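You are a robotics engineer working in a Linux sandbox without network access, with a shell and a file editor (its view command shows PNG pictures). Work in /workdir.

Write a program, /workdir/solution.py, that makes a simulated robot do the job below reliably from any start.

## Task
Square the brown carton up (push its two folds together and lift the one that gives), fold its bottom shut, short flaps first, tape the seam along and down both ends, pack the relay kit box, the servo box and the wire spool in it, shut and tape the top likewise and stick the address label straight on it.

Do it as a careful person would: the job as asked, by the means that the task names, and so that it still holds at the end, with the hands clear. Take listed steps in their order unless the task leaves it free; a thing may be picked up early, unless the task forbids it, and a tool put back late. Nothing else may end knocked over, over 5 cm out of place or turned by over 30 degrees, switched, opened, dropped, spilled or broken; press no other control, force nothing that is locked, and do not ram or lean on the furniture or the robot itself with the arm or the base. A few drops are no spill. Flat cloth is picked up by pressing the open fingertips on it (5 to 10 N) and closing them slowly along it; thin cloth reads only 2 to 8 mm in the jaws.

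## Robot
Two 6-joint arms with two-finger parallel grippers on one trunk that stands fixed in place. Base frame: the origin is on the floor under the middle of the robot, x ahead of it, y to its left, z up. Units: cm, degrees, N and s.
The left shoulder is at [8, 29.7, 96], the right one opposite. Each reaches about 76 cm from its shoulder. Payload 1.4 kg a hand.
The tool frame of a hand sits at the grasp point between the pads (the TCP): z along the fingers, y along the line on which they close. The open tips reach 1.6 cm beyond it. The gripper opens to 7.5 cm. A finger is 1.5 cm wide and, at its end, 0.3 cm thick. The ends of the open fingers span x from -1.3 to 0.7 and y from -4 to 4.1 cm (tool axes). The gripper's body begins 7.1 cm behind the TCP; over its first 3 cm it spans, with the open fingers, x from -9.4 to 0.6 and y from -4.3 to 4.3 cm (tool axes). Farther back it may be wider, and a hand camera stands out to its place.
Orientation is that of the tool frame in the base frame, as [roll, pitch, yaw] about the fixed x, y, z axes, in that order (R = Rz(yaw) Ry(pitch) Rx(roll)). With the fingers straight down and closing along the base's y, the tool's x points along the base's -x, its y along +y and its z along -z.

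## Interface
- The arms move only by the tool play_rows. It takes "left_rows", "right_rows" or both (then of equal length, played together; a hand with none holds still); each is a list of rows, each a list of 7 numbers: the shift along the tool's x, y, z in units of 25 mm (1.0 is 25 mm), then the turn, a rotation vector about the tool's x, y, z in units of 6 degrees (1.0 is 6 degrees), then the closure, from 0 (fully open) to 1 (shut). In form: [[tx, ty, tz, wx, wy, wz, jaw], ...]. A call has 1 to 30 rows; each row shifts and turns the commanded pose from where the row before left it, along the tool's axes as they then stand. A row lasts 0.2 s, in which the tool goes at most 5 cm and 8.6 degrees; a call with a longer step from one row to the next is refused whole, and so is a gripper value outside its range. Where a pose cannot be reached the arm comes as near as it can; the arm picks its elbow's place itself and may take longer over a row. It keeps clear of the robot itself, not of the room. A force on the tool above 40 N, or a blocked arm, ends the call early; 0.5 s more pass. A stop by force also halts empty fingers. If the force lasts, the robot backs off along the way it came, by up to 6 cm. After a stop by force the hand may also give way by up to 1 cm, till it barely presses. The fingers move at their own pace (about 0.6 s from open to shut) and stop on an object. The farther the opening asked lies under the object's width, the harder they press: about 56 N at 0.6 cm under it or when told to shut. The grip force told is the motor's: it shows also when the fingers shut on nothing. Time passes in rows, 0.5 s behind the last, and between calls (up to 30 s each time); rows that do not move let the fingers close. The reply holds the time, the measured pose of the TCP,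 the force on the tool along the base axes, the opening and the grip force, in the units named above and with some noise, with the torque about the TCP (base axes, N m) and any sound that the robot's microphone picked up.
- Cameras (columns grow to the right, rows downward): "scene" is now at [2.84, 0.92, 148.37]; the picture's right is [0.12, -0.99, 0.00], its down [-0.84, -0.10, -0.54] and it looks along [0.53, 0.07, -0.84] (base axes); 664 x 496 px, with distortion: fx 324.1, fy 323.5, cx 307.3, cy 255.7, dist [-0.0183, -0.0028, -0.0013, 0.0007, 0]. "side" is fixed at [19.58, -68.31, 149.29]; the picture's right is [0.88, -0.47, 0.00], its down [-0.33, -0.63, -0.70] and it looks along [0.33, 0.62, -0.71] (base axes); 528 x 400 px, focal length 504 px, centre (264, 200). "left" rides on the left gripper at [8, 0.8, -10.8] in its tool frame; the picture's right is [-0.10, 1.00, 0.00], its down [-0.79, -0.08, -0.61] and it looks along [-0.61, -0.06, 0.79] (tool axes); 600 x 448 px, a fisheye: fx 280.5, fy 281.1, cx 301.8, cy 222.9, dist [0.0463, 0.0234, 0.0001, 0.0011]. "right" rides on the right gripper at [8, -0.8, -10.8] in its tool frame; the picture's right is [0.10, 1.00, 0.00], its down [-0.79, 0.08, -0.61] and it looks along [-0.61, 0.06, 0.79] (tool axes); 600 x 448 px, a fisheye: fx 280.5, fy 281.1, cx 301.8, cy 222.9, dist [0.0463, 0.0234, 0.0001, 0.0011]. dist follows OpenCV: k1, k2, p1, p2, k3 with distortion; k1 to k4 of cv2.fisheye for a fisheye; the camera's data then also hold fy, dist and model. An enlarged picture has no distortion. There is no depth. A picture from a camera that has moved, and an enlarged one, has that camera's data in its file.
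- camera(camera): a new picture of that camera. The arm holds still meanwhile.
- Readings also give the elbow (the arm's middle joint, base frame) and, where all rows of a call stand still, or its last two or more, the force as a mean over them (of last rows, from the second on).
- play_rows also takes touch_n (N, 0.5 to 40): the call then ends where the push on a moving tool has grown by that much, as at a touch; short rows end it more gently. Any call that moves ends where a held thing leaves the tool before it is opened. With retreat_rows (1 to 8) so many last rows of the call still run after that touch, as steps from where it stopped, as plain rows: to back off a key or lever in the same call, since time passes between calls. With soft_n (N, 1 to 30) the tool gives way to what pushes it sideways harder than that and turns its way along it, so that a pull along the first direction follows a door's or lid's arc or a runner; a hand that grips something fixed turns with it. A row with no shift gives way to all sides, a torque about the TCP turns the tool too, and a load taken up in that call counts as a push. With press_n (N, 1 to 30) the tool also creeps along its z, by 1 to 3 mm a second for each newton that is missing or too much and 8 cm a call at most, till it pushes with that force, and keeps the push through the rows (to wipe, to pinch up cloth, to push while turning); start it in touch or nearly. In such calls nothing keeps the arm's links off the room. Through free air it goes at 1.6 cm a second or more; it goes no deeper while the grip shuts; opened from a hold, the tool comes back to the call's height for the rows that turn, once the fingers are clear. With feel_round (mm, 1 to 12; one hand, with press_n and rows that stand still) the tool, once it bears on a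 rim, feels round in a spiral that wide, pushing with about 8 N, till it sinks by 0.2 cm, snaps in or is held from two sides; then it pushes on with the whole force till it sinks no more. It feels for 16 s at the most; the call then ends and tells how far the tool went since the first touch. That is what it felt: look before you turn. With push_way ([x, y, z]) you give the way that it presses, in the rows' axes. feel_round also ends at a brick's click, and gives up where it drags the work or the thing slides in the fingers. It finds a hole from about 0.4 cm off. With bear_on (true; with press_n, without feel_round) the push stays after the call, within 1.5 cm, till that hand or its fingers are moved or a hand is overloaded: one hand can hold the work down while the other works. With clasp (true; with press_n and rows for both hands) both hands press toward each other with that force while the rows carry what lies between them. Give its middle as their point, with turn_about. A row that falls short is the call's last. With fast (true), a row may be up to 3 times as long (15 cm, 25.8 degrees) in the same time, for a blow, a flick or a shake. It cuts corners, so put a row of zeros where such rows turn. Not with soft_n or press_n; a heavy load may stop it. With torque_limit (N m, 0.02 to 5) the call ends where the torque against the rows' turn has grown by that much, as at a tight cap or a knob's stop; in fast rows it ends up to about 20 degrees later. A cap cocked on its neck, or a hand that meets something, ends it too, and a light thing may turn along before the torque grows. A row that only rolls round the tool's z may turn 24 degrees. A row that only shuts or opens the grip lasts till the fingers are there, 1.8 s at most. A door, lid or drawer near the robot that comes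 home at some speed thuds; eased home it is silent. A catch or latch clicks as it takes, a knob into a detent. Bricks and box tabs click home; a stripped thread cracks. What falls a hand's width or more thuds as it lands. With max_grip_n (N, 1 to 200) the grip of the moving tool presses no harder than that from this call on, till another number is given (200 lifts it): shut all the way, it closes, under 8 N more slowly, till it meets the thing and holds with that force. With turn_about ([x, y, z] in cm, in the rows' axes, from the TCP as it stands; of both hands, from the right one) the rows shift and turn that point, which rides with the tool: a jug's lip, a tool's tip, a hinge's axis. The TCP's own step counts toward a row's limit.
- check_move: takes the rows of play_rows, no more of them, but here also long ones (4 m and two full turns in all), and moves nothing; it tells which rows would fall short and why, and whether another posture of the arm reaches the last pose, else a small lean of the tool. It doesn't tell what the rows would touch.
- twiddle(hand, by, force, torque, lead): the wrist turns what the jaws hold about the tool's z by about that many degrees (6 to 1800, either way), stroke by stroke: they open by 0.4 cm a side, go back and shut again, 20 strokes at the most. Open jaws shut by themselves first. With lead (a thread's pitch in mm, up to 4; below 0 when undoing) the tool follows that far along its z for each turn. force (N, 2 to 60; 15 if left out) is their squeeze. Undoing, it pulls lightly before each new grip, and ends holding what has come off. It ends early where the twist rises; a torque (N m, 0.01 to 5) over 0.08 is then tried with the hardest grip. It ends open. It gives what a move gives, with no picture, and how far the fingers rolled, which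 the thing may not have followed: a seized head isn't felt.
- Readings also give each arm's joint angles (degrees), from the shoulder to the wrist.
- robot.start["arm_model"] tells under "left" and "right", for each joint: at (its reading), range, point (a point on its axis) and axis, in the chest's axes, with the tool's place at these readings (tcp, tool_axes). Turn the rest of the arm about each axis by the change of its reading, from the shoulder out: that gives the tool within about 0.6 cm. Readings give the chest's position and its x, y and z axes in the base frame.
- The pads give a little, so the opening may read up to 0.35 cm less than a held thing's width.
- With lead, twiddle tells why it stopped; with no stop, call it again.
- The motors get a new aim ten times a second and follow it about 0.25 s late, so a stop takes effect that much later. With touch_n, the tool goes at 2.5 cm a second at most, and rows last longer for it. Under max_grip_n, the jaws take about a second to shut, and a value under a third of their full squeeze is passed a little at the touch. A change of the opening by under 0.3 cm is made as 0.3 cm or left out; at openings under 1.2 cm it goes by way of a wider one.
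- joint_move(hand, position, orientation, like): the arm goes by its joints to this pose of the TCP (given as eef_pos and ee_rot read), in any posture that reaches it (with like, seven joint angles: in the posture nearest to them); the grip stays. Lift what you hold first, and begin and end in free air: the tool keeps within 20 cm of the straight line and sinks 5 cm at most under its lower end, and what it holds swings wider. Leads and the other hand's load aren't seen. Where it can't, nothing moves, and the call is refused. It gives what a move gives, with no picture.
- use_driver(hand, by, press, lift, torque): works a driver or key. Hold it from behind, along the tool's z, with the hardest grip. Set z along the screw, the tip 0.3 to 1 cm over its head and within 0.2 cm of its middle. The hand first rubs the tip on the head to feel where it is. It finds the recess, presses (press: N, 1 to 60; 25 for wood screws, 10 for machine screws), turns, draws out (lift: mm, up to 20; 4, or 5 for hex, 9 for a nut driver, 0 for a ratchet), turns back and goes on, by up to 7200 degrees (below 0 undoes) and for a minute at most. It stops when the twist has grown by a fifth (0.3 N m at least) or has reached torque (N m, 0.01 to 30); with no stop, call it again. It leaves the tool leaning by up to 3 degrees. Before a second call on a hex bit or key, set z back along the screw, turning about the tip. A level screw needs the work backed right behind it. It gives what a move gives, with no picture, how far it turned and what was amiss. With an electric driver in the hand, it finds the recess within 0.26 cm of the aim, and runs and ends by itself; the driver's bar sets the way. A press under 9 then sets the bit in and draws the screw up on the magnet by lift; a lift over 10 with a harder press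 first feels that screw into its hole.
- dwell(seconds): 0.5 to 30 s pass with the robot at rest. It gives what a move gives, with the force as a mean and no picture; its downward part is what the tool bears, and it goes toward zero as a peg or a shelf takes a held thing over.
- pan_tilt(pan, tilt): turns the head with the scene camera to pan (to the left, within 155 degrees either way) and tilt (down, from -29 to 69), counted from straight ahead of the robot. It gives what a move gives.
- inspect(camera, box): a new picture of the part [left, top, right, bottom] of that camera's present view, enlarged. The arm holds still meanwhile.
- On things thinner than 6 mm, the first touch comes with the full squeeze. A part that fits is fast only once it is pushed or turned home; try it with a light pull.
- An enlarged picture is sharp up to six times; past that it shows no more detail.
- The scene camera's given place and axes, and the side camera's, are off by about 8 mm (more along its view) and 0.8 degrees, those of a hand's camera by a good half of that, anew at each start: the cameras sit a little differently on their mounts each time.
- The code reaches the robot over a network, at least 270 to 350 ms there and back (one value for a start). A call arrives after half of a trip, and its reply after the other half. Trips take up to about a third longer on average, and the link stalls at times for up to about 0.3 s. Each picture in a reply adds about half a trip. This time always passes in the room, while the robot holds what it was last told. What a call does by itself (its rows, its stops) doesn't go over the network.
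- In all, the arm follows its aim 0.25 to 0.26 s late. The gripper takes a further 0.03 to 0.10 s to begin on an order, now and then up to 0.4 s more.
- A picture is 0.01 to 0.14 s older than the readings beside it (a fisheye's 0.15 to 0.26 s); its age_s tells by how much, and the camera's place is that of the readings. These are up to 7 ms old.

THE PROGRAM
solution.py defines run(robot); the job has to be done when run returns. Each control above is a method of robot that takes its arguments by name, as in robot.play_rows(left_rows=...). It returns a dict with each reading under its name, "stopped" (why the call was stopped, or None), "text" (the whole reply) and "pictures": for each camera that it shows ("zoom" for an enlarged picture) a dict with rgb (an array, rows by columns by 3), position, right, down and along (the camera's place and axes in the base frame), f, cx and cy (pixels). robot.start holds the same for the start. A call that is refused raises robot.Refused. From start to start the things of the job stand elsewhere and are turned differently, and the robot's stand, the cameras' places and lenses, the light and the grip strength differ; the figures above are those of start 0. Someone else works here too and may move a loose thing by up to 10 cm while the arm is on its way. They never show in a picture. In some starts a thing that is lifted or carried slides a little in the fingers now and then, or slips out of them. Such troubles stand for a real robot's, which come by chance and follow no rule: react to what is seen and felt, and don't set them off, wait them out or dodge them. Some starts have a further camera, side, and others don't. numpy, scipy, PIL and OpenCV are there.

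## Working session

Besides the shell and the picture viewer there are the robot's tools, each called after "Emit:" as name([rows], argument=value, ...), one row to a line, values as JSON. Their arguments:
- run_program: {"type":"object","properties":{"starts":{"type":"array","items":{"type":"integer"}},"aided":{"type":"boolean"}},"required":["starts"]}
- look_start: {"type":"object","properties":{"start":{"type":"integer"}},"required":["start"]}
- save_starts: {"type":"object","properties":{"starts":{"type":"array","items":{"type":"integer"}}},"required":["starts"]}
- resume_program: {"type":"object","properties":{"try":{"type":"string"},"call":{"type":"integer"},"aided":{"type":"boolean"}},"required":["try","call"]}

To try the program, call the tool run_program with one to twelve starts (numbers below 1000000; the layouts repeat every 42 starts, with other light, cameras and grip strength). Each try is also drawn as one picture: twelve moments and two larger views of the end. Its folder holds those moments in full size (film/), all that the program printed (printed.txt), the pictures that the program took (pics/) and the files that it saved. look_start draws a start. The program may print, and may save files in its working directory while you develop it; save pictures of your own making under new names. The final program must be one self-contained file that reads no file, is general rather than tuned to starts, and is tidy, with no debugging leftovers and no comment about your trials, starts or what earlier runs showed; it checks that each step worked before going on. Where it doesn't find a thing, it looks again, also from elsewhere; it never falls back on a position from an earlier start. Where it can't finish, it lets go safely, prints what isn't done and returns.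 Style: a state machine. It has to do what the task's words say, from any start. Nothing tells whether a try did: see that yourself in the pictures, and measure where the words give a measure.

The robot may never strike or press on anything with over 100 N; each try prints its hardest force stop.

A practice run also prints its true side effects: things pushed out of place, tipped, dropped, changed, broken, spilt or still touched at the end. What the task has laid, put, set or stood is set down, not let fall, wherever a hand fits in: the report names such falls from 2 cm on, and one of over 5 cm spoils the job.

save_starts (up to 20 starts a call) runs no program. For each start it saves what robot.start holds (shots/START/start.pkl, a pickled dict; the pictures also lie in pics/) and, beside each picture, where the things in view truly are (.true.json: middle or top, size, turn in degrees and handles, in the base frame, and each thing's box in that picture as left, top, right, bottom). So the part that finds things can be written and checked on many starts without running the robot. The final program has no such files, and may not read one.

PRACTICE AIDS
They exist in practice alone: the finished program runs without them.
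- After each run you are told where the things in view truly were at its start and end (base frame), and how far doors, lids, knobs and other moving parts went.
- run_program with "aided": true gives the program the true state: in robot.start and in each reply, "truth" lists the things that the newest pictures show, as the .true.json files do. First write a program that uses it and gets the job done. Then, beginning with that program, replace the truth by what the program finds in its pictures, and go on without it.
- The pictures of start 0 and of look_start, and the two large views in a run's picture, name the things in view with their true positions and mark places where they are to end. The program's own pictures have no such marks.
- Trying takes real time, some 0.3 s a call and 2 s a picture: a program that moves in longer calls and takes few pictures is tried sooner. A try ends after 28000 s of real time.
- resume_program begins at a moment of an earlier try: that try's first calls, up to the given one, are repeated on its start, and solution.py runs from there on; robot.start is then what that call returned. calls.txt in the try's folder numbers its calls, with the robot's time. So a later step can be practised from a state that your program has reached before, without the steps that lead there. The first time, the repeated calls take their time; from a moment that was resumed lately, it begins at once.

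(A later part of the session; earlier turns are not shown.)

Emit:
run_program(starts=[1,3,5,2,10,55,60,62,56,64,70,82], aided=true)

```text
start 1: the program ran to its end; ended at 285 s after 135 calls; force stops 0; side effects: none; picture: runs/064_start1/film.png
truly, at the start (base frame, cm): relay kit box middle [48.1, 17.3, 75.5], turned -75.0 degrees; brown carton inside top [49.4, -6.6, 81.8], turned -108.0 degrees; servo box middle [38.6, 17.2, 75.7], turned 132.0 degrees; wire spool middle [33.8, 4.4, 75.6], turned 9.0 degrees; address label middle [60.1, 17.9, 81.5], turned -90.0 degrees; brown carton back bottom flap middle [40.6, -19.5, 75.1], turned to 0.0 degrees (shut 90.0, open 0.0); brown carton left bottom flap middle [46.4, -2.5, 74.8], turned to 0.0 degrees (shut 90.0, open 0.0); brown carton right bottom flap middle [40.1, -22.5, 74.4], turned to -0.0 degrees (shut 90.0, open 0.0); brown carton front bottom flap middle [45.2, -5.3, 74.2], turned to 0.0 degrees (shut 90.0, open 0.0); label feeder middle [62.7, 17.9, 77.7], turned -90.0 degrees; brown carton back wall middle [49.1, -22.2, 75.1], turned to 178.0 degrees (shut 90.0, open 0.0); brown carton left wall middle [54.5, -5.1, 74.8], turned to 2.0 degrees (shut 90.0, open 0.0); brown carton right wall middle [48.1, -25.1, 74.4], turned to 2.0 degrees (shut 90.0, open 0.0); brown carton back top flap middle [57.5, -25.0, 75.1], turned to 0.0 degrees (shut 90.0, open 0.0); brown carton left top flap middle [62.6, -7.7, 74.8], turned to 0.0 degrees (shut 90.0, open 0.0); brown carton front top flap middle [62.1, -10.7, 74.2], turned to 0.0 degrees (shut 90.0, open 0.0)
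truly, at the end (base frame, cm): brown carton middle [49.4, -4.8, 74.2], turned -89.0 degrees; relay kit box middle [48.1, 17.3, 75.5], turned -75.0 degrees; brown carton inside top [44.9, -4.9, 81.8], turned -89.0 degrees; servo box middle [38.6, 17.2, 75.7], turned 132.0 degrees; wire spool middle [33.8, 4.4, 75.6], turned 9.0 degrees; address label middle [60.1, 17.9, 81.5], turned -90.0 degrees
truly, parts that move: brown carton back bottom flap turns from 90 (shut) to 0 (open) degrees: 0 at the start, 0 to 0.5 on the way, 0.5 at the end; brown carton left bottom flap turns from 90 (shut) to 0 (open) degrees: 0 at the start, 0 to 0.1 on the way, 0.1 at the end; brown carton right bottom flap turns from 90 (shut) to 0 (open) degrees: -0 at the start, -0.1 to -0 on the way, -0.1 at the end; brown carton front bottom flap turns from 90 (shut) to 0 (open) degrees: 0 at the start, 0 to 0.1 on the way, 0.1 at the end; brown carton back wall turns from 90 (shut) to 0 (open) degrees: 178 at the start, 178 to 178 on the way, 178 at the end; brown carton left wall turns from 90 (shut) to 0 (open) degrees: 2 at the start, 2 to 2 on the way, 2 at the end; brown carton right wall turns from 90 (shut) to 0 (open) degrees: 2 at the start, 2 to 2 on the way, 2 at the end; brown carton back top flap turns from 90 (shut) to 0 (open) degrees: 0 at the start, 0 to 0.4 on the way, 0.4 at the end
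end square_up False ['square_up: the carton stayed flat', 'square_up: the carton stayed flat', 'square_up: the carton stayed flat']

start 3: the program ran to its end; ended at 273 s after 111 calls; force stops 0; side effects: none; picture: runs/064_start3/film.png
truly, at the start (base frame, cm): brown carton middle [45.5, 3.5, 74.2], turned -97.0 degrees; relay kit box middle [53.6, 25.4, 75.5], turned -114.0 degrees; brown carton inside top [41.0, 4.0, 81.8], turned -97.0 degrees; servo box middle [43.3, 26.2, 75.7], turned 38.0 degrees; wire spool middle [65.6, 20.5, 75.6], turned 3.0 degrees; address label middle [64.7, 8.6, 81.5], turned -79.0 degrees; brown carton back bottom flap middle [34.9, -10.4, 75.1], turned to 0.0 degrees (shut 90.0, open 0.0); brown carton right bottom flap middle [35.0, -13.4, 74.4], turned to -0.0 degrees (shut 90.0, open 0.0); brown carton front bottom flap middle [36.6, 4.5, 74.2], turned to 0.0 degrees (shut 90.0, open 0.0); brown carton left bottom flap middle [37.4, 7.4, 74.8], turned to 0.0 degrees (shut 90.0, open 0.0); brown carton back wall middle [43.8, -11.4, 75.1], turned to 178.0 degrees (shut 90.0, open 0.0); brown carton right wall middle [43.4, -14.4, 74.4], turned to 2.0 degrees (shut 90.0, open 0.0); brown carton left wall middle [45.8, 6.5, 74.8], turned to 2.0 degrees (shut 90.0, open 0.0); brown carton back top flap middle [52.6, -12.4, 75.1], turned to 0.0 degrees (shut 90.0, open 0.0); brown carton right top flap middle [51.8, -15.4, 74.4], turned to -0.0 degrees (shut 90.0, open 0.0); brown carton front top flap middle [54.3, 2.5, 74.2], turned to 0.0 degrees (shut 90.0, open 0.0)
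truly, at the end (base frame, cm): brown carton middle [32.7, -2.1, 86.6], turned -106.0 degrees; relay kit box middle [53.6, 25.4, 75.5], turned -114.0 degrees; brown carton inside top [40.1, -4.2, 91.1], turned -106.0 degrees; servo box middle [43.3, 26.2, 75.7], turned 38.0 degrees; wire spool middle [65.6, 20.5, 75.6], turned 3.0 degrees; address label middle [64.7, 8.6, 81.5], turned -79.0 degrees
truly, parts that move: brown carton back bottom flap turns from 90 (shut) to 0 (open) degrees: 0 at the start, -16.2 to 8.9 on the way, -0.9 at the end; brown carton right bottom flap turns from 90 (shut) to 0 (open) degrees: -0 at the start, -0.9 to 2.9 on the way, 1.3 at the end; brown carton front bottom flap turns from 90 (shut) to 0 (open) degrees: 0 at the start, -4.5 to 1.2 on the way, -0.2 at the end; brown carton left bottom flap turns from 90 (shut) to 0 (open) degrees: 0 at the start, -0.1 to 1.6 on the way, 0.6 at the end; brown carton back wall turns from 90 (shut) to 0 (open) degrees: 178 at the start, 48 to 178 on the way, 91.7 at the end; brown carton right wall turns from 90 (shut) to 0 (open) degrees: 2 at the start, 2 to 132 on the way, 88.3 at the end; brown carton left wall turns from 90 (shut) to 0 (open) degrees: 2 at the start, 2 to 132 on the way, 88.3 at the end; brown carton back top flap turns from 90 (shut) to 0 (open) degrees: 0 at the start, 0 to 6.2 on the way, 0.3 at the end
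end fold_short False []

start 5: the program ran to its end; ended at 328 s after 137 calls; force stops 0; side effects: none; picture: runs/064_start5/film.png
truly, at the start (base frame, cm): brown carton middle [46.3, -11.7, 74.2], turned -82.0 degrees; relay kit box middle [52.6, 6.3, 75.5], turned -44.0 degrees; brown carton inside top [41.9, -12.3, 81.8], turned -82.0 degrees; servo box middle [38.4, 14.6, 75.7], turned 168.0 degrees; wire spool middle [55.4, 21.5, 75.6], turned 42.0 degrees; address label middle [65.9, 10.1, 81.5], turned -86.0 degrees; brown carton left bottom flap middle [37.5, -9.9, 74.8], turned to 0.0 degrees (shut 90.0, open 0.0); brown carton front bottom flap middle [37.6, -13.0, 74.2], turned to 0.0 degrees (shut 90.0, open 0.0); brown carton left wall middle [45.9, -8.7, 74.8], turned to 2.0 degrees (shut 90.0, open 0.0); brown carton back bottom flap middle [39.7, -27.8, 75.1], turned to 0.0 degrees (shut 90.0, open 0.0); brown carton right bottom flap middle [40.5, -30.7, 74.4], turned to -0.0 degrees (shut 90.0, open 0.0); brown carton back wall middle [48.5, -26.5, 75.1], turned to 178.0 degrees (shut 90.0, open 0.0); brown carton left top flap middle [54.3, -7.5, 74.8], turned to 0.0 degrees (shut 90.0, open 0.0); brown carton front top flap middle [55.1, -10.4, 74.2], turned to 0.0 degrees (shut 90.0, open 0.0); brown carton right wall middle [48.9, -29.6, 74.4], turned to 2.0 degrees (shut 90.0, open 0.0); brown carton back top flap middle [57.3, -25.3, 75.1], turned to 0.0 degrees (shut 90.0, open 0.0)
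truly, at the end (base frame, cm): brown carton middle [34.4, -5.2, 86.6], turned -114.0 degrees; relay kit box middle [52.4, 7.8, 75.5], turned -40.0 degrees; brown carton inside top [41.4, -8.3, 91.1], turned -114.0 degrees; servo box middle [38.4, 14.6, 75.7], turned 168.0 degrees; wire spool middle [55.4, 21.5, 75.6], turned 42.0 degrees; address label middle [65.9, 10.1, 81.5], turned -86.0 degrees
truly, parts that move: brown carton left bottom flap turns from 90 (shut) to 0 (open) degrees: 0 at the start, 0 to 2.3 on the way, 1.4 at the end; brown carton front bottom flap turns from 90 (shut) to 0 (open) degrees: 0 at the start, -2.9 to 0.2 on the way, -1.4 at the end; brown carton left wall turns from 90 (shut) to 0 (open) degrees: 2 at the start, 2 to 135 on the way, 91 at the end; brown carton back bottom flap turns from 90 (shut) to 0 (open) degrees: 0 at the start, -12.1 to 0.5 on the way, -1.1 at the end; brown carton right bottom flap turns from 90 (shut) to 0 (open) degrees: -0 at the start, -0 to 5.7 on the way, 1.5 at the end; brown carton back wall turns from 90 (shut) to 0 (open) degrees: 178 at the start, 45 to 178 on the way, 89 at the end; brown carton left top flap turns from 90 (shut) to 0 (open) degrees: 0 at the start, -0.1 to 0.1 on the way, -0.1 at the end; brown carton front top flap turns from 90 (shut) to 0 (open) degrees: 0 at the start, 0 to 3.4 on the way, 1.5 at the end
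end fold_short False ['park_gun: the gun has been moved', 'square_up: the carton stayed flat']

start 2: the program ran to its end; ended at 260 s after 131 calls; force stops 0; side effects: none; picture: runs/064_start2/film.png
truly, at the start (base frame, cm): relay kit box middle [45.8, 27.1, 75.5], turned 157.0 degrees; brown carton inside top [48.2, -7.6, 81.8], turned -94.0 degrees; servo box middle [40.5, 9.1, 75.7], turned -84.0 degrees; wire spool middle [53.3, 16.7, 75.6], turned 79.0 degrees; address label middle [70.3, 13.2, 81.5], turned -68.0 degrees; brown carton front bottom flap middle [43.8, -7.3, 74.2], turned to 0.0 degrees (shut 90.0, open 0.0); brown carton left bottom flap middle [44.4, -4.4, 74.8], turned to 0.0 degrees (shut 90.0, open 0.0); brown carton back bottom flap middle [42.8, -22.3, 75.1], turned to 0.0 degrees (shut 90.0, open 0.0); brown carton right bottom flap middle [43.0, -25.3, 74.4], turned to -0.0 degrees (shut 90.0, open 0.0); brown carton left wall middle [52.9, -4.9, 74.8], turned to 2.0 degrees (shut 90.0, open 0.0); brown carton back wall middle [51.6, -22.9, 75.1], turned to 178.0 degrees (shut 90.0, open 0.0); brown carton right wall middle [51.4, -25.9, 74.4], turned to 2.0 degrees (shut 90.0, open 0.0)
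truly, at the end (base frame, cm): brown carton middle [52.3, -5.6, 74.2], turned -92.0 degrees; relay kit box middle [45.8, 27.1, 75.5], turned 157.0 degrees; brown carton inside top [47.8, -5.4, 81.8], turned -92.0 degrees; servo box middle [40.5, 9.1, 75.7], turned -84.0 degrees; wire spool middle [53.3, 16.7, 75.6], turned 79.0 degrees; address label middle [70.3, 13.2, 81.5], turned -68.0 degrees
truly, parts that move: brown carton front bottom flap turns from 90 (shut) to 0 (open) degrees: 0 at the start, 0 to 0.3 on the way, 0.2 at the end; brown carton left bottom flap turns from 90 (shut) to 0 (open) degrees: 0 at the start, 0 to 0.1 on the way, 0.1 at the end; brown carton back bottom flap turns from 90 (shut) to 0 (open) degrees: 0 at the start, 0 to 0.4 on the way, 0.4 at the end; brown carton right bottom flap turns from 90 (shut) to 0 (open) degrees: -0 at the start, -0 to 0.2 on the way, -0 at the end; brown carton left wall turns from 90 (shut) to 0 (open) degrees: 2 at the start, 2 to 2 on the way, 2 at the end; brown carton back wall turns from 90 (shut) to 0 (open) degrees: 178 at the start, 178 to 178 on the way, 178 at the end; brown carton right wall turns from 90 (shut) to 0 (open) degrees: 2 at the start, 2 to 2 on the way, 2 at the end; brown carton right top flap turns from 90 (shut) to 0 (open) degrees: -0 at the start, -0.1 to -0 on the way, -0 at the end
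end square_up False ['park_gun: the gun has been moved', 'square_up: the carton stayed flat', 'square_up: the carton stayed flat', 'square_up: the carton stayed flat']

start 10: the program ran to its end; ended at 243 s after 126 calls; force stops 0; side effects: none; picture: runs/064_start10/film.png
truly, at the start (base frame, cm): brown carton middle [37.9, -4.9, 74.2], turned -85.0 degrees; relay kit box middle [44.9, 36.7, 75.5], turned 142.0 degrees; brown carton inside top [33.5, -5.2, 81.8], turned -85.0 degrees; servo box middle [36.4, 17.6, 75.7], turned 147.0 degrees; wire spool middle [47.2, 18.3, 75.6], turned 147.0 degrees; address label middle [56.6, 14.5, 81.5], turned -99.0 degrees; brown carton left bottom flap middle [29.2, -2.6, 74.8], turned to 0.0 degrees (shut 90.0, open 0.0); brown carton front bottom flap middle [29.1, -5.6, 74.2], turned to 0.0 degrees (shut 90.0, open 0.0); brown carton left wall middle [37.7, -1.9, 74.8], turned to 2.0 degrees (shut 90.0, open 0.0); brown carton back bottom flap middle [30.4, -20.6, 75.1], turned to 0.0 degrees (shut 90.0, open 0.0); brown carton back wall middle [39.2, -19.8, 75.1], turned to 178.0 degrees (shut 90.0, open 0.0); brown carton right bottom flap middle [31.0, -23.5, 74.4], turned to -0.0 degrees (shut 90.0, open 0.0); brown carton left top flap middle [46.1, -1.1, 74.8], turned to 0.0 degrees (shut 90.0, open 0.0); brown carton front top flap middle [46.8, -4.1, 74.2], turned to 0.0 degrees (shut 90.0, open 0.0); brown carton right wall middle [39.5, -22.8, 74.4], turned to 2.0 degrees (shut 90.0, open 0.0); label feeder middle [59.2, 14.1, 77.7], turned -99.0 degrees
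truly, at the end (base frame, cm): brown carton middle [37.2, -0.9, 74.2], turned -86.0 degrees; relay kit box middle [44.9, 36.7, 75.5], turned 142.0 degrees; brown carton inside top [32.8, -1.2, 81.8], turned -86.0 degrees; servo box middle [36.4, 17.6, 75.7], turned 147.0 degrees; wire spool middle [47.2, 18.3, 75.6], turned 147.0 degrees; address label middle [56.6, 14.5, 81.5], turned -99.0 degrees
truly, parts that move: brown carton left bottom flap turns from 90 (shut) to 0 (open) degrees: 0 at the start, 0 to 0.1 on the way, 0 at the end; brown carton front bottom flap turns from 90 (shut) to 0 (open) degrees: 0 at the start, 0 to 0.4 on the way, 0.3 at the end; brown carton left wall turns from 90 (shut) to 0 (open) degrees: 2 at the start, 2 to 2 on the way, 2 at the end; brown carton back bottom flap turns from 90 (shut) to 0 (open) degrees: 0 at the start, 0 to 0.4 on the way, 0.4 at the end; brown carton back wall turns from 90 (shut) to 0 (open) degrees: 178 at the start, 178 to 178 on the way, 178 at the end; brown carton right bottom flap turns from 90 (shut) to 0 (open) degrees: -0 at the start, -0 to 0.1 on the way, 0 at the end; brown carton left top flap turns from 90 (shut) to 0 (open) degrees: 0 at the start, 0 to 0.1 on the way, 0.1 at the end; brown carton front top flap turns from 90 (shut) to 0 (open) degrees: 0 at the start, 0 to 0 on the way, -0 at the end
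end square_up False ['square_up: the carton stayed flat', 'square_up: the carton stayed flat', 'square_up: the carton stayed flat']

start 55: the program ran to its end; ended at 315 s after 150 calls; force stops 0; side effects: none; picture: runs/064_start55/film.png
truly, at the start (base frame, cm): brown carton middle [39.5, -8.5, 74.2], turned -90.0 degrees; relay kit box middle [41.1, 7.5, 75.5], turned 4.0 degrees; brown carton inside top [35.0, -8.5, 81.8], turned -90.0 degrees; servo box middle [33.0, 30.2, 75.7], turned -107.0 degrees; wire spool middle [28.6, 5.9, 75.6], turned 111.0 degrees; address label middle [50.5, 12.5, 81.5], turned -90.0 degrees; brown carton back wall middle [39.5, -23.5, 75.1], turned to 178.0 degrees (shut 90.0, open 0.0); brown carton back bottom flap middle [30.6, -23.5, 75.1], turned to 0.0 degrees (shut 90.0, open 0.0); brown carton front bottom flap middle [30.6, -8.5, 74.2], turned to 0.0 degrees (shut 90.0, open 0.0); brown carton left wall middle [39.5, -5.5, 74.8], turned to 2.0 degrees (shut 90.0, open 0.0); brown carton right wall middle [39.5, -26.5, 74.4], turned to 2.0 degrees (shut 90.0, open 0.0); brown carton left bottom flap middle [31.0, -5.5, 74.8], turned to 0.0 degrees (shut 90.0, open 0.0); brown carton right bottom flap middle [31.0, -26.5, 74.4], turned to -0.0 degrees (shut 90.0, open 0.0); brown carton back top flap middle [48.4, -23.5, 75.1], turned to 0.0 degrees (shut 90.0, open 0.0); brown carton front top flap middle [48.4, -8.5, 74.2], turned to 0.0 degrees (shut 90.0, open 0.0); brown carton left top flap middle [48.0, -5.5, 74.8], turned to 0.0 degrees (shut 90.0, open 0.0)
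truly, at the end (base frame, cm): brown carton middle [42.9, -14.3, 74.2], turned -100.0 degrees; relay kit box middle [41.1, 7.5, 75.5], turned 4.0 degrees; brown carton inside top [38.5, -13.5, 81.8], turned -100.0 degrees; servo box middle [33.0, 30.2, 75.7], turned -107.0 degrees; wire spool middle [28.6, 5.9, 75.6], turned 111.0 degrees; address label middle [50.5, 12.5, 81.5], turned -90.0 degrees
truly, parts that move: brown carton back wall turns from 90 (shut) to 0 (open) degrees: 178 at the start, 178 to 178 on the way, 178 at the end; brown carton back bottom flap turns from 90 (shut) to 0 (open) degrees: 0 at the start, 0 to 0.4 on the way, 0.4 at the end; brown carton front bottom flap turns from 90 (shut) to 0 (open) degrees: 0 at the start, 0 to 0.4 on the way, 0.2 at the end; brown carton left wall turns from 90 (shut) to 0 (open) degrees: 2 at the start, 2 to 2 on the way, 2 at the end; brown carton right wall turns from 90 (shut) to 0 (open) degrees: 2 at the start, 2 to 2 on the way, 2 at the end; brown carton left bottom flap turns from 90 (shut) to 0 (open) degrees: 0 at the start, 0 to 0.1 on the way, 0.1 at the end; brown carton right bottom flap turns from 90 (shut) to 0 (open) degrees: -0 at the start, -0 to -0 on the way, -0 at the end; brown carton back top flap turns from 90 (shut) to 0 (open) degrees: 0 at the start, 0 to 0.3 on the way, 0.3 at the end
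end square_up False ['square_up: the carton stayed flat', 'square_up: the carton stayed flat', 'square_up: the carton stayed flat']

start 60: the program ran to its end; ended at 328 s after 151 calls; force stops 0; side effects: none; picture: runs/064_start60/film.png
truly, at the start (base frame, cm): brown carton middle [31.5, -7.1, 74.2], turned -93.0 degrees; relay kit box middle [36.6, 11.5, 75.5], turned -83.0 degrees; brown carton inside top [27.0, -6.8, 81.8], turned -93.0 degrees; servo box middle [26.7, 13.5, 75.7], turned 53.0 degrees; wire spool middle [48.7, 29.1, 75.6], turned -144.0 degrees; address label middle [50.6, 14.6, 81.5], turned -91.0 degrees; brown carton left wall middle [31.6, -4.1, 74.8], turned to 2.0 degrees (shut 90.0, open 0.0); brown carton left top flap middle [40.1, -4.5, 74.8], turned to 0.0 degrees (shut 90.0, open 0.0); brown carton left bottom flap middle [23.1, -3.6, 74.8], turned to 0.0 degrees (shut 90.0, open 0.0); brown carton front top flap middle [40.3, -7.6, 74.2], turned to 0.0 degrees (shut 90.0, open 0.0); brown carton front bottom flap middle [22.6, -6.6, 74.2], turned to 0.0 degrees (shut 90.0, open 0.0); brown carton back wall middle [30.6, -22.0, 75.1], turned to 178.0 degrees (shut 90.0, open 0.0); brown carton back top flap middle [39.5, -22.5, 75.1], turned to 0.0 degrees (shut 90.0, open 0.0); brown carton back bottom flap middle [21.8, -21.6, 75.1], turned to 0.0 degrees (shut 90.0, open 0.0); brown carton right wall middle [30.5, -25.1, 74.4], turned to 2.0 degrees (shut 90.0, open 0.0); brown carton right bottom flap middle [22.0, -24.6, 74.4], turned to -0.0 degrees (shut 90.0, open 0.0)
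truly, at the end (base frame, cm): brown carton middle [38.5, -10.8, 74.2], turned -97.0 degrees; relay kit box middle [36.6, 11.5, 75.5], turned -83.0 degrees; brown carton inside top [34.1, -10.3, 81.8], turned -97.0 degrees; servo box middle [26.7, 13.5, 75.7], turned 53.0 degrees; wire spool middle [48.7, 29.1, 75.6], turned -144.0 degrees; address label middle [50.6, 14.6, 81.5], turned -91.0 degrees
truly, parts that move: brown carton left wall turns from 90 (shut) to 0 (open) degrees: 2 at the start, 2 to 2 on the way, 2 at the end; brown carton left top flap turns from 90 (shut) to 0 (open) degrees: 0 at the start, 0 to 0.2 on the way, 0.2 at the end; brown carton left bottom flap turns from 90 (shut) to 0 (open) degrees: 0 at the start, 0 to 0.2 on the way, 0.2 at the end; brown carton front top flap turns from 90 (shut) to 0 (open) degrees: 0 at the start, 0 to 0.1 on the way, 0 at the end; brown carton front bottom flap turns from 90 (shut) to 0 (open) degrees: 0 at the start, 0 to 0.3 on the way, 0.2 at the end; brown carton back wall turns from 90 (shut) to 0 (open) degrees: 178 at the start, 178 to 178 on the way, 178 at the end; brown carton back top flap turns from 90 (shut) to 0 (open) degrees: 0 at the start, 0 to 0.4 on the way, 0.4 at the end; brown carton back bottom flap turns from 90 (shut) to 0 (open) degrees: 0 at the start, 0 to 0.4 on the way, 0.3 at the end
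end square_up False ['square_up: the carton stayed flat', 'square_up: the carton stayed flat', 'square_up: the carton stayed flat']

start 62: the program ran to its end; ended at 264 s after 103 calls; force stops 0; side effects: none; picture: runs/064_start62/film.png
truly, at the start (base frame, cm): brown carton middle [34.6, -6.0, 74.2], turned -74.0 degrees; relay kit box middle [27.1, 20.3, 75.5], turned -44.0 degrees; brown carton inside top [30.3, -7.3, 81.8], turned -74.0 degrees; servo box middle [30.9, 10.4, 75.7], turned 23.0 degrees; wire spool middle [21.3, 8.2, 75.6], turned -27.0 degrees; address label middle [43.4, 16.2, 81.5], turned -85.0 degrees; label feeder middle [46.0, 16.4, 77.7], turned -85.0 degrees; brown carton left wall middle [33.7, -3.1, 74.8], turned to 2.0 degrees (shut 90.0, open 0.0); brown carton left top flap middle [41.9, -0.8, 74.8], turned to 0.0 degrees (shut 90.0, open 0.0); brown carton left bottom flap middle [25.6, -5.5, 74.8], turned to 0.0 degrees (shut 90.0, open 0.0); brown carton front bottom flap middle [26.0, -8.5, 74.2], turned to 0.0 degrees (shut 90.0, open 0.0); brown carton front top flap middle [43.1, -3.6, 74.2], turned to 0.0 degrees (shut 90.0, open 0.0); brown carton back bottom flap middle [30.2, -22.9, 75.1], turned to 0.0 degrees (shut 90.0, open 0.0); brown carton back wall middle [38.7, -20.4, 75.1], turned to 178.0 degrees (shut 90.0, open 0.0); brown carton right bottom flap middle [31.4, -25.7, 74.4], turned to -0.0 degrees (shut 90.0, open 0.0); brown carton right wall middle [39.6, -23.3, 74.4], turned to 2.0 degrees (shut 90.0, open 0.0)
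truly, at the end (base frame, cm): brown carton middle [22.7, -16.9, 86.6], turned -97.0 degrees; relay kit box middle [27.1, 20.3, 75.5], turned -44.0 degrees; brown carton inside top [30.3, -17.9, 91.1], turned -97.0 degrees; servo box middle [30.9, 10.4, 75.7], turned 23.0 degrees; wire spool middle [21.3, 8.2, 75.6], turned -27.0 degrees; address label middle [43.4, 16.2, 81.5], turned -85.0 degrees
truly, parts that move: brown carton left wall turns from 90 (shut) to 0 (open) degrees: 2 at the start, 2 to 135 on the way, 90.9 at the end; brown carton left top flap turns from 90 (shut) to 0 (open) degrees: 0 at the start, -1.4 to 2.8 on the way, -1.3 at the end; brown carton left bottom flap turns from 90 (shut) to 0 (open) degrees: 0 at the start, -1.2 to 0 on the way, -1.2 at the end; brown carton front bottom flap turns from 90 (shut) to 0 (open) degrees: 0 at the start, -3.9 to 0.2 on the way, -1 at the end; brown carton front top flap turns from 90 (shut) to 0 (open) degrees: 0 at the start, -0.7 to 1.7 on the way, 1.5 at the end; brown carton back bottom flap turns from 90 (shut) to 0 (open) degrees: 0 at the start, -20 to 14.9 on the way, 1.7 at the end; brown carton back wall turns from 90 (shut) to 0 (open) degrees: 178 at the start, 45 to 178 on the way, 89.1 at the end; brown carton right bottom flap turns from 90 (shut) to 0 (open) degrees: -0 at the start, -3 to -0 on the way, -1.2 at the end
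end fold_short False []

start 56: the program ran to its end; ended at 436 s after 174 calls; force stops 0; side effects: none; picture: runs/064_start56/film.png
truly, at the start (base frame, cm): relay kit box middle [40.4, 9.3, 75.5], turned -31.0 degrees; brown carton inside top [47.4, -6.2, 81.8], turned -116.0 degrees; servo box middle [48.3, 25.5, 75.7], turned -162.0 degrees; wire spool middle [35.9, 28.9, 75.6], turned 80.0 degrees; address label middle [62.9, 21.9, 81.5], turned -115.0 degrees; brown carton back bottom flap middle [36.7, -17.7, 75.1], turned to 0.0 degrees (shut 90.0, open 0.0); brown carton front bottom flap middle [43.4, -4.2, 74.2], turned to 0.0 degrees (shut 90.0, open 0.0); brown carton right bottom flap middle [35.8, -20.6, 74.4], turned to -0.0 degrees (shut 90.0, open 0.0); brown carton left bottom flap middle [45.1, -1.7, 74.8], turned to 0.0 degrees (shut 90.0, open 0.0); brown carton back wall middle [44.7, -21.6, 75.1], turned to 178.0 degrees (shut 90.0, open 0.0); brown carton right wall middle [43.4, -24.3, 74.4], turned to 2.0 degrees (shut 90.0, open 0.0); brown carton left wall middle [52.7, -5.5, 74.8], turned to 2.0 degrees (shut 90.0, open 0.0); brown carton back top flap middle [52.7, -25.6, 75.1], turned to 0.0 degrees (shut 90.0, open 0.0); brown carton right top flap middle [51.0, -28.1, 74.4], turned to -0.0 degrees (shut 90.0, open 0.0); brown carton front top flap middle [59.3, -12.1, 74.2], turned to 0.0 degrees (shut 90.0, open 0.0); brown carton left top flap middle [60.3, -9.3, 74.8], turned to 0.0 degrees (shut 90.0, open 0.0)
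truly, at the end (base frame, cm): brown carton middle [34.2, -9.0, 86.6], turned -109.0 degrees; relay kit box middle [40.2, 9.4, 75.5], turned -30.0 degrees; brown carton inside top [41.4, -11.4, 91.1], turned -109.0 degrees; servo box middle [48.3, 25.5, 75.7], turned -162.0 degrees; wire spool middle [35.9, 28.9, 75.6], turned 80.0 degrees; address label middle [62.9, 21.9, 81.5], turned -115.0 degrees
truly, parts that move: brown carton back bottom flap turns from 90 (shut) to 0 (open) degrees: 0 at the start, -11.9 to 11.7 on the way, -1.4 at the end; brown carton front bottom flap turns from 90 (shut) to 0 (open) degrees: 0 at the start, -3 to 0 on the way, -1.4 at the end; brown carton right bottom flap turns from 90 (shut) to 0 (open) degrees: -0 at the start, -1.5 to 6.7 on the way, 1.4 at the end; brown carton left bottom flap turns from 90 (shut) to 0 (open) degrees: 0 at the start, 0 to 2.6 on the way, 1.1 at the end; brown carton back wall turns from 90 (shut) to 0 (open) degrees: 178 at the start, 46.7 to 178 on the way, 89.6 at the end; brown carton right wall turns from 90 (shut) to 0 (open) degrees: 2 at the start, 2 to 133.3 on the way, 90.4 at the end; brown carton left wall turns from 90 (shut) to 0 (open) degrees: 2 at the start, 2 to 133.3 on the way, 90.4 at the end; brown carton back top flap turns from 90 (shut) to 0 (open) degrees: 0 at the start, 0 to 8.7 on the way, 1.2 at the end
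end fold_short False ['square_up: the carton stayed flat', 'square_up: the carton stayed flat']

start 64: the program ran to its end; ended at 260 s after 105 calls; force stops 0; side effects: none; picture: runs/064_start64/film.png
truly, at the start (base frame, cm): brown carton middle [41.1, -3.0, 74.2], turned -82.0 degrees; relay kit box middle [35.2, 17.3, 75.5], turned 98.0 degrees; brown carton inside top [36.7, -3.6, 81.8], turned -82.0 degrees; servo box middle [27.3, 16.8, 75.7], turned -101.0 degrees; wire spool middle [40.2, 29.6, 75.6], turned 48.0 degrees; address label middle [52.6, 20.4, 81.5], turned -93.0 degrees; brown carton left bottom flap middle [32.3, -1.1, 74.8], turned to 0.0 degrees (shut 90.0, open 0.0); brown carton front bottom flap middle [32.3, -4.1, 74.2], turned to 0.0 degrees (shut 90.0, open 0.0); brown carton left wall middle [40.7, 0.0, 74.8], turned to 2.0 degrees (shut 90.0, open 0.0); brown carton back bottom flap middle [34.2, -19.0, 75.1], turned to 0.0 degrees (shut 90.0, open 0.0); brown carton right bottom flap middle [35.0, -21.9, 74.4], turned to -0.0 degrees (shut 90.0, open 0.0); brown carton back wall middle [43.1, -17.8, 75.1], turned to 178.0 degrees (shut 90.0, open 0.0); brown carton left top flap middle [49.1, 1.1, 74.8], turned to 0.0 degrees (shut 90.0, open 0.0); brown carton front top flap middle [49.9, -1.8, 74.2], turned to 0.0 degrees (shut 90.0, open 0.0); brown carton right wall middle [43.5, -20.8, 74.4], turned to 2.0 degrees (shut 90.0, open 0.0); brown carton back top flap middle [51.9, -16.7, 75.1], turned to 0.0 degrees (shut 90.0, open 0.0)
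truly, at the end (base frame, cm): brown carton middle [22.1, -11.3, 86.6], turned -95.0 degrees; relay kit box middle [35.2, 17.3, 75.5], turned 98.0 degrees; brown carton inside top [29.8, -12.0, 91.1], turned -95.0 degrees; servo box middle [27.3, 16.8, 75.7], turned -101.0 degrees; wire spool middle [40.2, 29.6, 75.6], turned 48.0 degrees; address label middle [52.6, 20.4, 81.5], turned -93.0 degrees
truly, parts that move: brown carton left bottom flap turns from 90 (shut) to 0 (open) degrees: 0 at the start, 0 to 0 on the way, 0 at the end; brown carton front bottom flap turns from 90 (shut) to 0 (open) degrees: 0 at the start, -4.2 to 0.3 on the way, -1 at the end; brown carton left wall turns from 90 (shut) to 0 (open) degrees: 2 at the start, 2 to 135 on the way, 93.3 at the end; brown carton back bottom flap turns from 90 (shut) to 0 (open) degrees: 0 at the start, -25.7 to 3.9 on the way, -5.7 at the end; brown carton right bottom flap turns from 90 (shut) to 0 (open) degrees: -0 at the start, -0 to -0 on the way, -0 at the end; brown carton back wall turns from 90 (shut) to 0 (open) degrees: 178 at the start, 45 to 178 on the way, 86.7 at the end; brown carton left top flap turns from 90 (shut) to 0 (open) degrees: 0 at the start, -1.2 to 0 on the way, -1.2 at the end; brown carton front top flap turns from 90 (shut) to 0 (open) degrees: 0 at the start, -0.6 to 4.3 on the way, 0.1 at the end
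end fold_short False []

start 70: the program ran to its end; ended at 278 s after 137 calls; force stops 0; side effects: none; picture: runs/064_start70/film.png
truly, at the start (base frame, cm): brown carton middle [34.4, -4.5, 74.2], turned -69.0 degrees; relay kit box middle [34.5, 34.5, 75.5], turned 58.0 degrees; brown carton inside top [30.2, -6.0, 81.8], turned -69.0 degrees; servo box middle [24.9, 19.8, 75.7], turned 87.0 degrees; wire spool middle [58.1, 17.8, 75.6], turned 157.0 degrees; address label middle [41.0, 19.7, 81.5], turned -87.0 degrees; label feeder middle [43.6, 19.9, 77.7], turned -87.0 degrees; brown carton left bottom flap middle [25.4, -4.6, 74.8], turned to 0.0 degrees (shut 90.0, open 0.0); brown carton left wall middle [33.4, -1.7, 74.8], turned to 2.0 degrees (shut 90.0, open 0.0); brown carton front bottom flap middle [26.1, -7.6, 74.2], turned to 0.0 degrees (shut 90.0, open 0.0); brown carton left top flap middle [41.3, 1.3, 74.8], turned to 0.0 degrees (shut 90.0, open 0.0); brown carton front top flap middle [42.7, -1.3, 74.2], turned to 0.0 degrees (shut 90.0, open 0.0); brown carton back bottom flap middle [31.4, -21.6, 75.1], turned to 0.0 degrees (shut 90.0, open 0.0); brown carton back wall middle [39.7, -18.5, 75.1], turned to 178.0 degrees (shut 90.0, open 0.0); brown carton right bottom flap middle [32.8, -24.3, 74.4], turned to -0.0 degrees (shut 90.0, open 0.0); brown carton right wall middle [40.8, -21.3, 74.4], turned to 2.0 degrees (shut 90.0, open 0.0)
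truly, at the end (base frame, cm): brown carton middle [41.4, -6.8, 74.2], turned -93.0 degrees; relay kit box middle [34.5, 34.5, 75.5], turned 58.0 degrees; brown carton inside top [36.9, -6.6, 81.9], turned -93.0 degrees; servo box middle [24.9, 19.8, 75.7], turned 87.0 degrees; wire spool middle [58.1, 17.8, 75.6], turned 157.0 degrees; address label middle [41.0, 19.7, 81.5], turned -87.0 degrees
truly, parts that move: brown carton left bottom flap turns from 90 (shut) to 0 (open) degrees: 0 at the start, 0 to 0.3 on the way, 0.3 at the end; brown carton left wall turns from 90 (shut) to 0 (open) degrees: 2 at the start, 2 to 2 on the way, 2 at the end; brown carton front bottom flap turns from 90 (shut) to 0 (open) degrees: 0 at the start, 0 to 0.1 on the way, 0 at the end; brown carton left top flap turns from 90 (shut) to 0 (open) degrees: 0 at the start, 0 to 0.3 on the way, 0.3 at the end; brown carton front top flap turns from 90 (shut) to 0 (open) degrees: 0 at the start, 0 to 0.1 on the way, 0 at the end; brown carton back bottom flap turns from 90 (shut) to 0 (open) degrees: 0 at the start, 0 to 0.5 on the way, 0.5 at the end; brown carton back wall turns from 90 (shut) to 0 (open) degrees: 178 at the start, 178 to 178 on the way, 178 at the end; brown carton right bottom flap turns from 90 (shut) to 0 (open) degrees: -0 at the start, -0.1 to -0 on the way, -0.1 at the end
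end square_up False ['square_up: the carton stayed flat', 'square_up: the carton stayed flat', 'square_up: the carton stayed flat']

start 82: the program ran to its end; ended at 291 s after 138 calls; force stops 0; side effects: none; picture: runs/064_start82/film.png
truly, at the start (base frame, cm): brown carton middle [38.7, 2.3, 74.2], turned -97.0 degrees; relay kit box middle [34.1, 21.4, 75.5], turned 162.0 degrees; brown carton inside top [34.3, 2.9, 81.8], turned -97.0 degrees; servo box middle [33.3, 32.9, 75.7], turned -94.0 degrees; wire spool middle [21.5, 30.6, 75.6], turned 92.0 degrees; address label middle [45.4, 28.8, 81.5], turned -101.0 degrees; brown carton front bottom flap middle [29.9, 3.4, 74.2], turned to 0.0 degrees (shut 90.0, open 0.0); brown carton left bottom flap middle [30.7, 6.4, 74.8], turned to 0.0 degrees (shut 90.0, open 0.0); brown carton back bottom flap middle [28.0, -11.4, 75.1], turned to 0.0 degrees (shut 90.0, open 0.0); label feeder middle [47.9, 28.3, 77.7], turned -101.0 degrees; brown carton left wall middle [39.1, 5.3, 74.8], turned to 2.0 degrees (shut 90.0, open 0.0); brown carton back wall middle [36.8, -12.5, 75.1], turned to 178.0 degrees (shut 90.0, open 0.0); brown carton left top flap middle [47.5, 4.2, 74.8], turned to 0.0 degrees (shut 90.0, open 0.0); brown carton front top flap middle [47.5, 1.2, 74.2], turned to 0.0 degrees (shut 90.0, open 0.0); brown carton back top flap middle [45.6, -13.7, 75.1], turned to 0.0 degrees (shut 90.0, open 0.0); leaflet middle [66.9, -2.7, 87.3], turned -92.0 degrees
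truly, at the end (base frame, cm): brown carton middle [38.7, 1.6, 74.2], turned -95.0 degrees; relay kit box middle [34.1, 21.4, 75.5], turned 162.0 degrees; brown carton inside top [34.2, 2.0, 81.8], turned -95.0 degrees; servo box middle [33.3, 32.9, 75.7], turned -94.0 degrees; wire spool middle [21.5, 30.6, 75.6], turned 92.0 degrees; address label middle [45.4, 28.8, 81.5], turned -101.0 degrees
truly, parts that move: brown carton front bottom flap turns from 90 (shut) to 0 (open) degrees: 0 at the start, 0 to 0.5 on the way, 0.5 at the end; brown carton left bottom flap turns from 90 (shut) to 0 (open) degrees: 0 at the start, -0.1 to 0.1 on the way, -0.1 at the end; brown carton back bottom flap turns from 90 (shut) to 0 (open) degrees: 0 at the start, 0 to 0.4 on the way, 0.4 at the end; brown carton left wall turns from 90 (shut) to 0 (open) degrees: 2 at the start, 2 to 2 on the way, 2 at the end; brown carton back wall turns from 90 (shut) to 0 (open) degrees: 178 at the start, 178 to 178 on the way, 178 at the end; brown carton left top flap turns from 90 (shut) to 0 (open) degrees: 0 at the start, 0 to 0.2 on the way, 0.2 at the end; brown carton front top flap turns from 90 (shut) to 0 (open) degrees: 0 at the start, 0 to 0.2 on the way, 0 at the end; brown carton back top flap turns from 90 (shut) to 0 (open) degrees: 0 at the start, 0 to 0.4 on the way, 0.3 at the end
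end square_up False ['square_up: the carton stayed flat', 'square_up: the carton stayed flat', 'square_up: the carton stayed flat']
```

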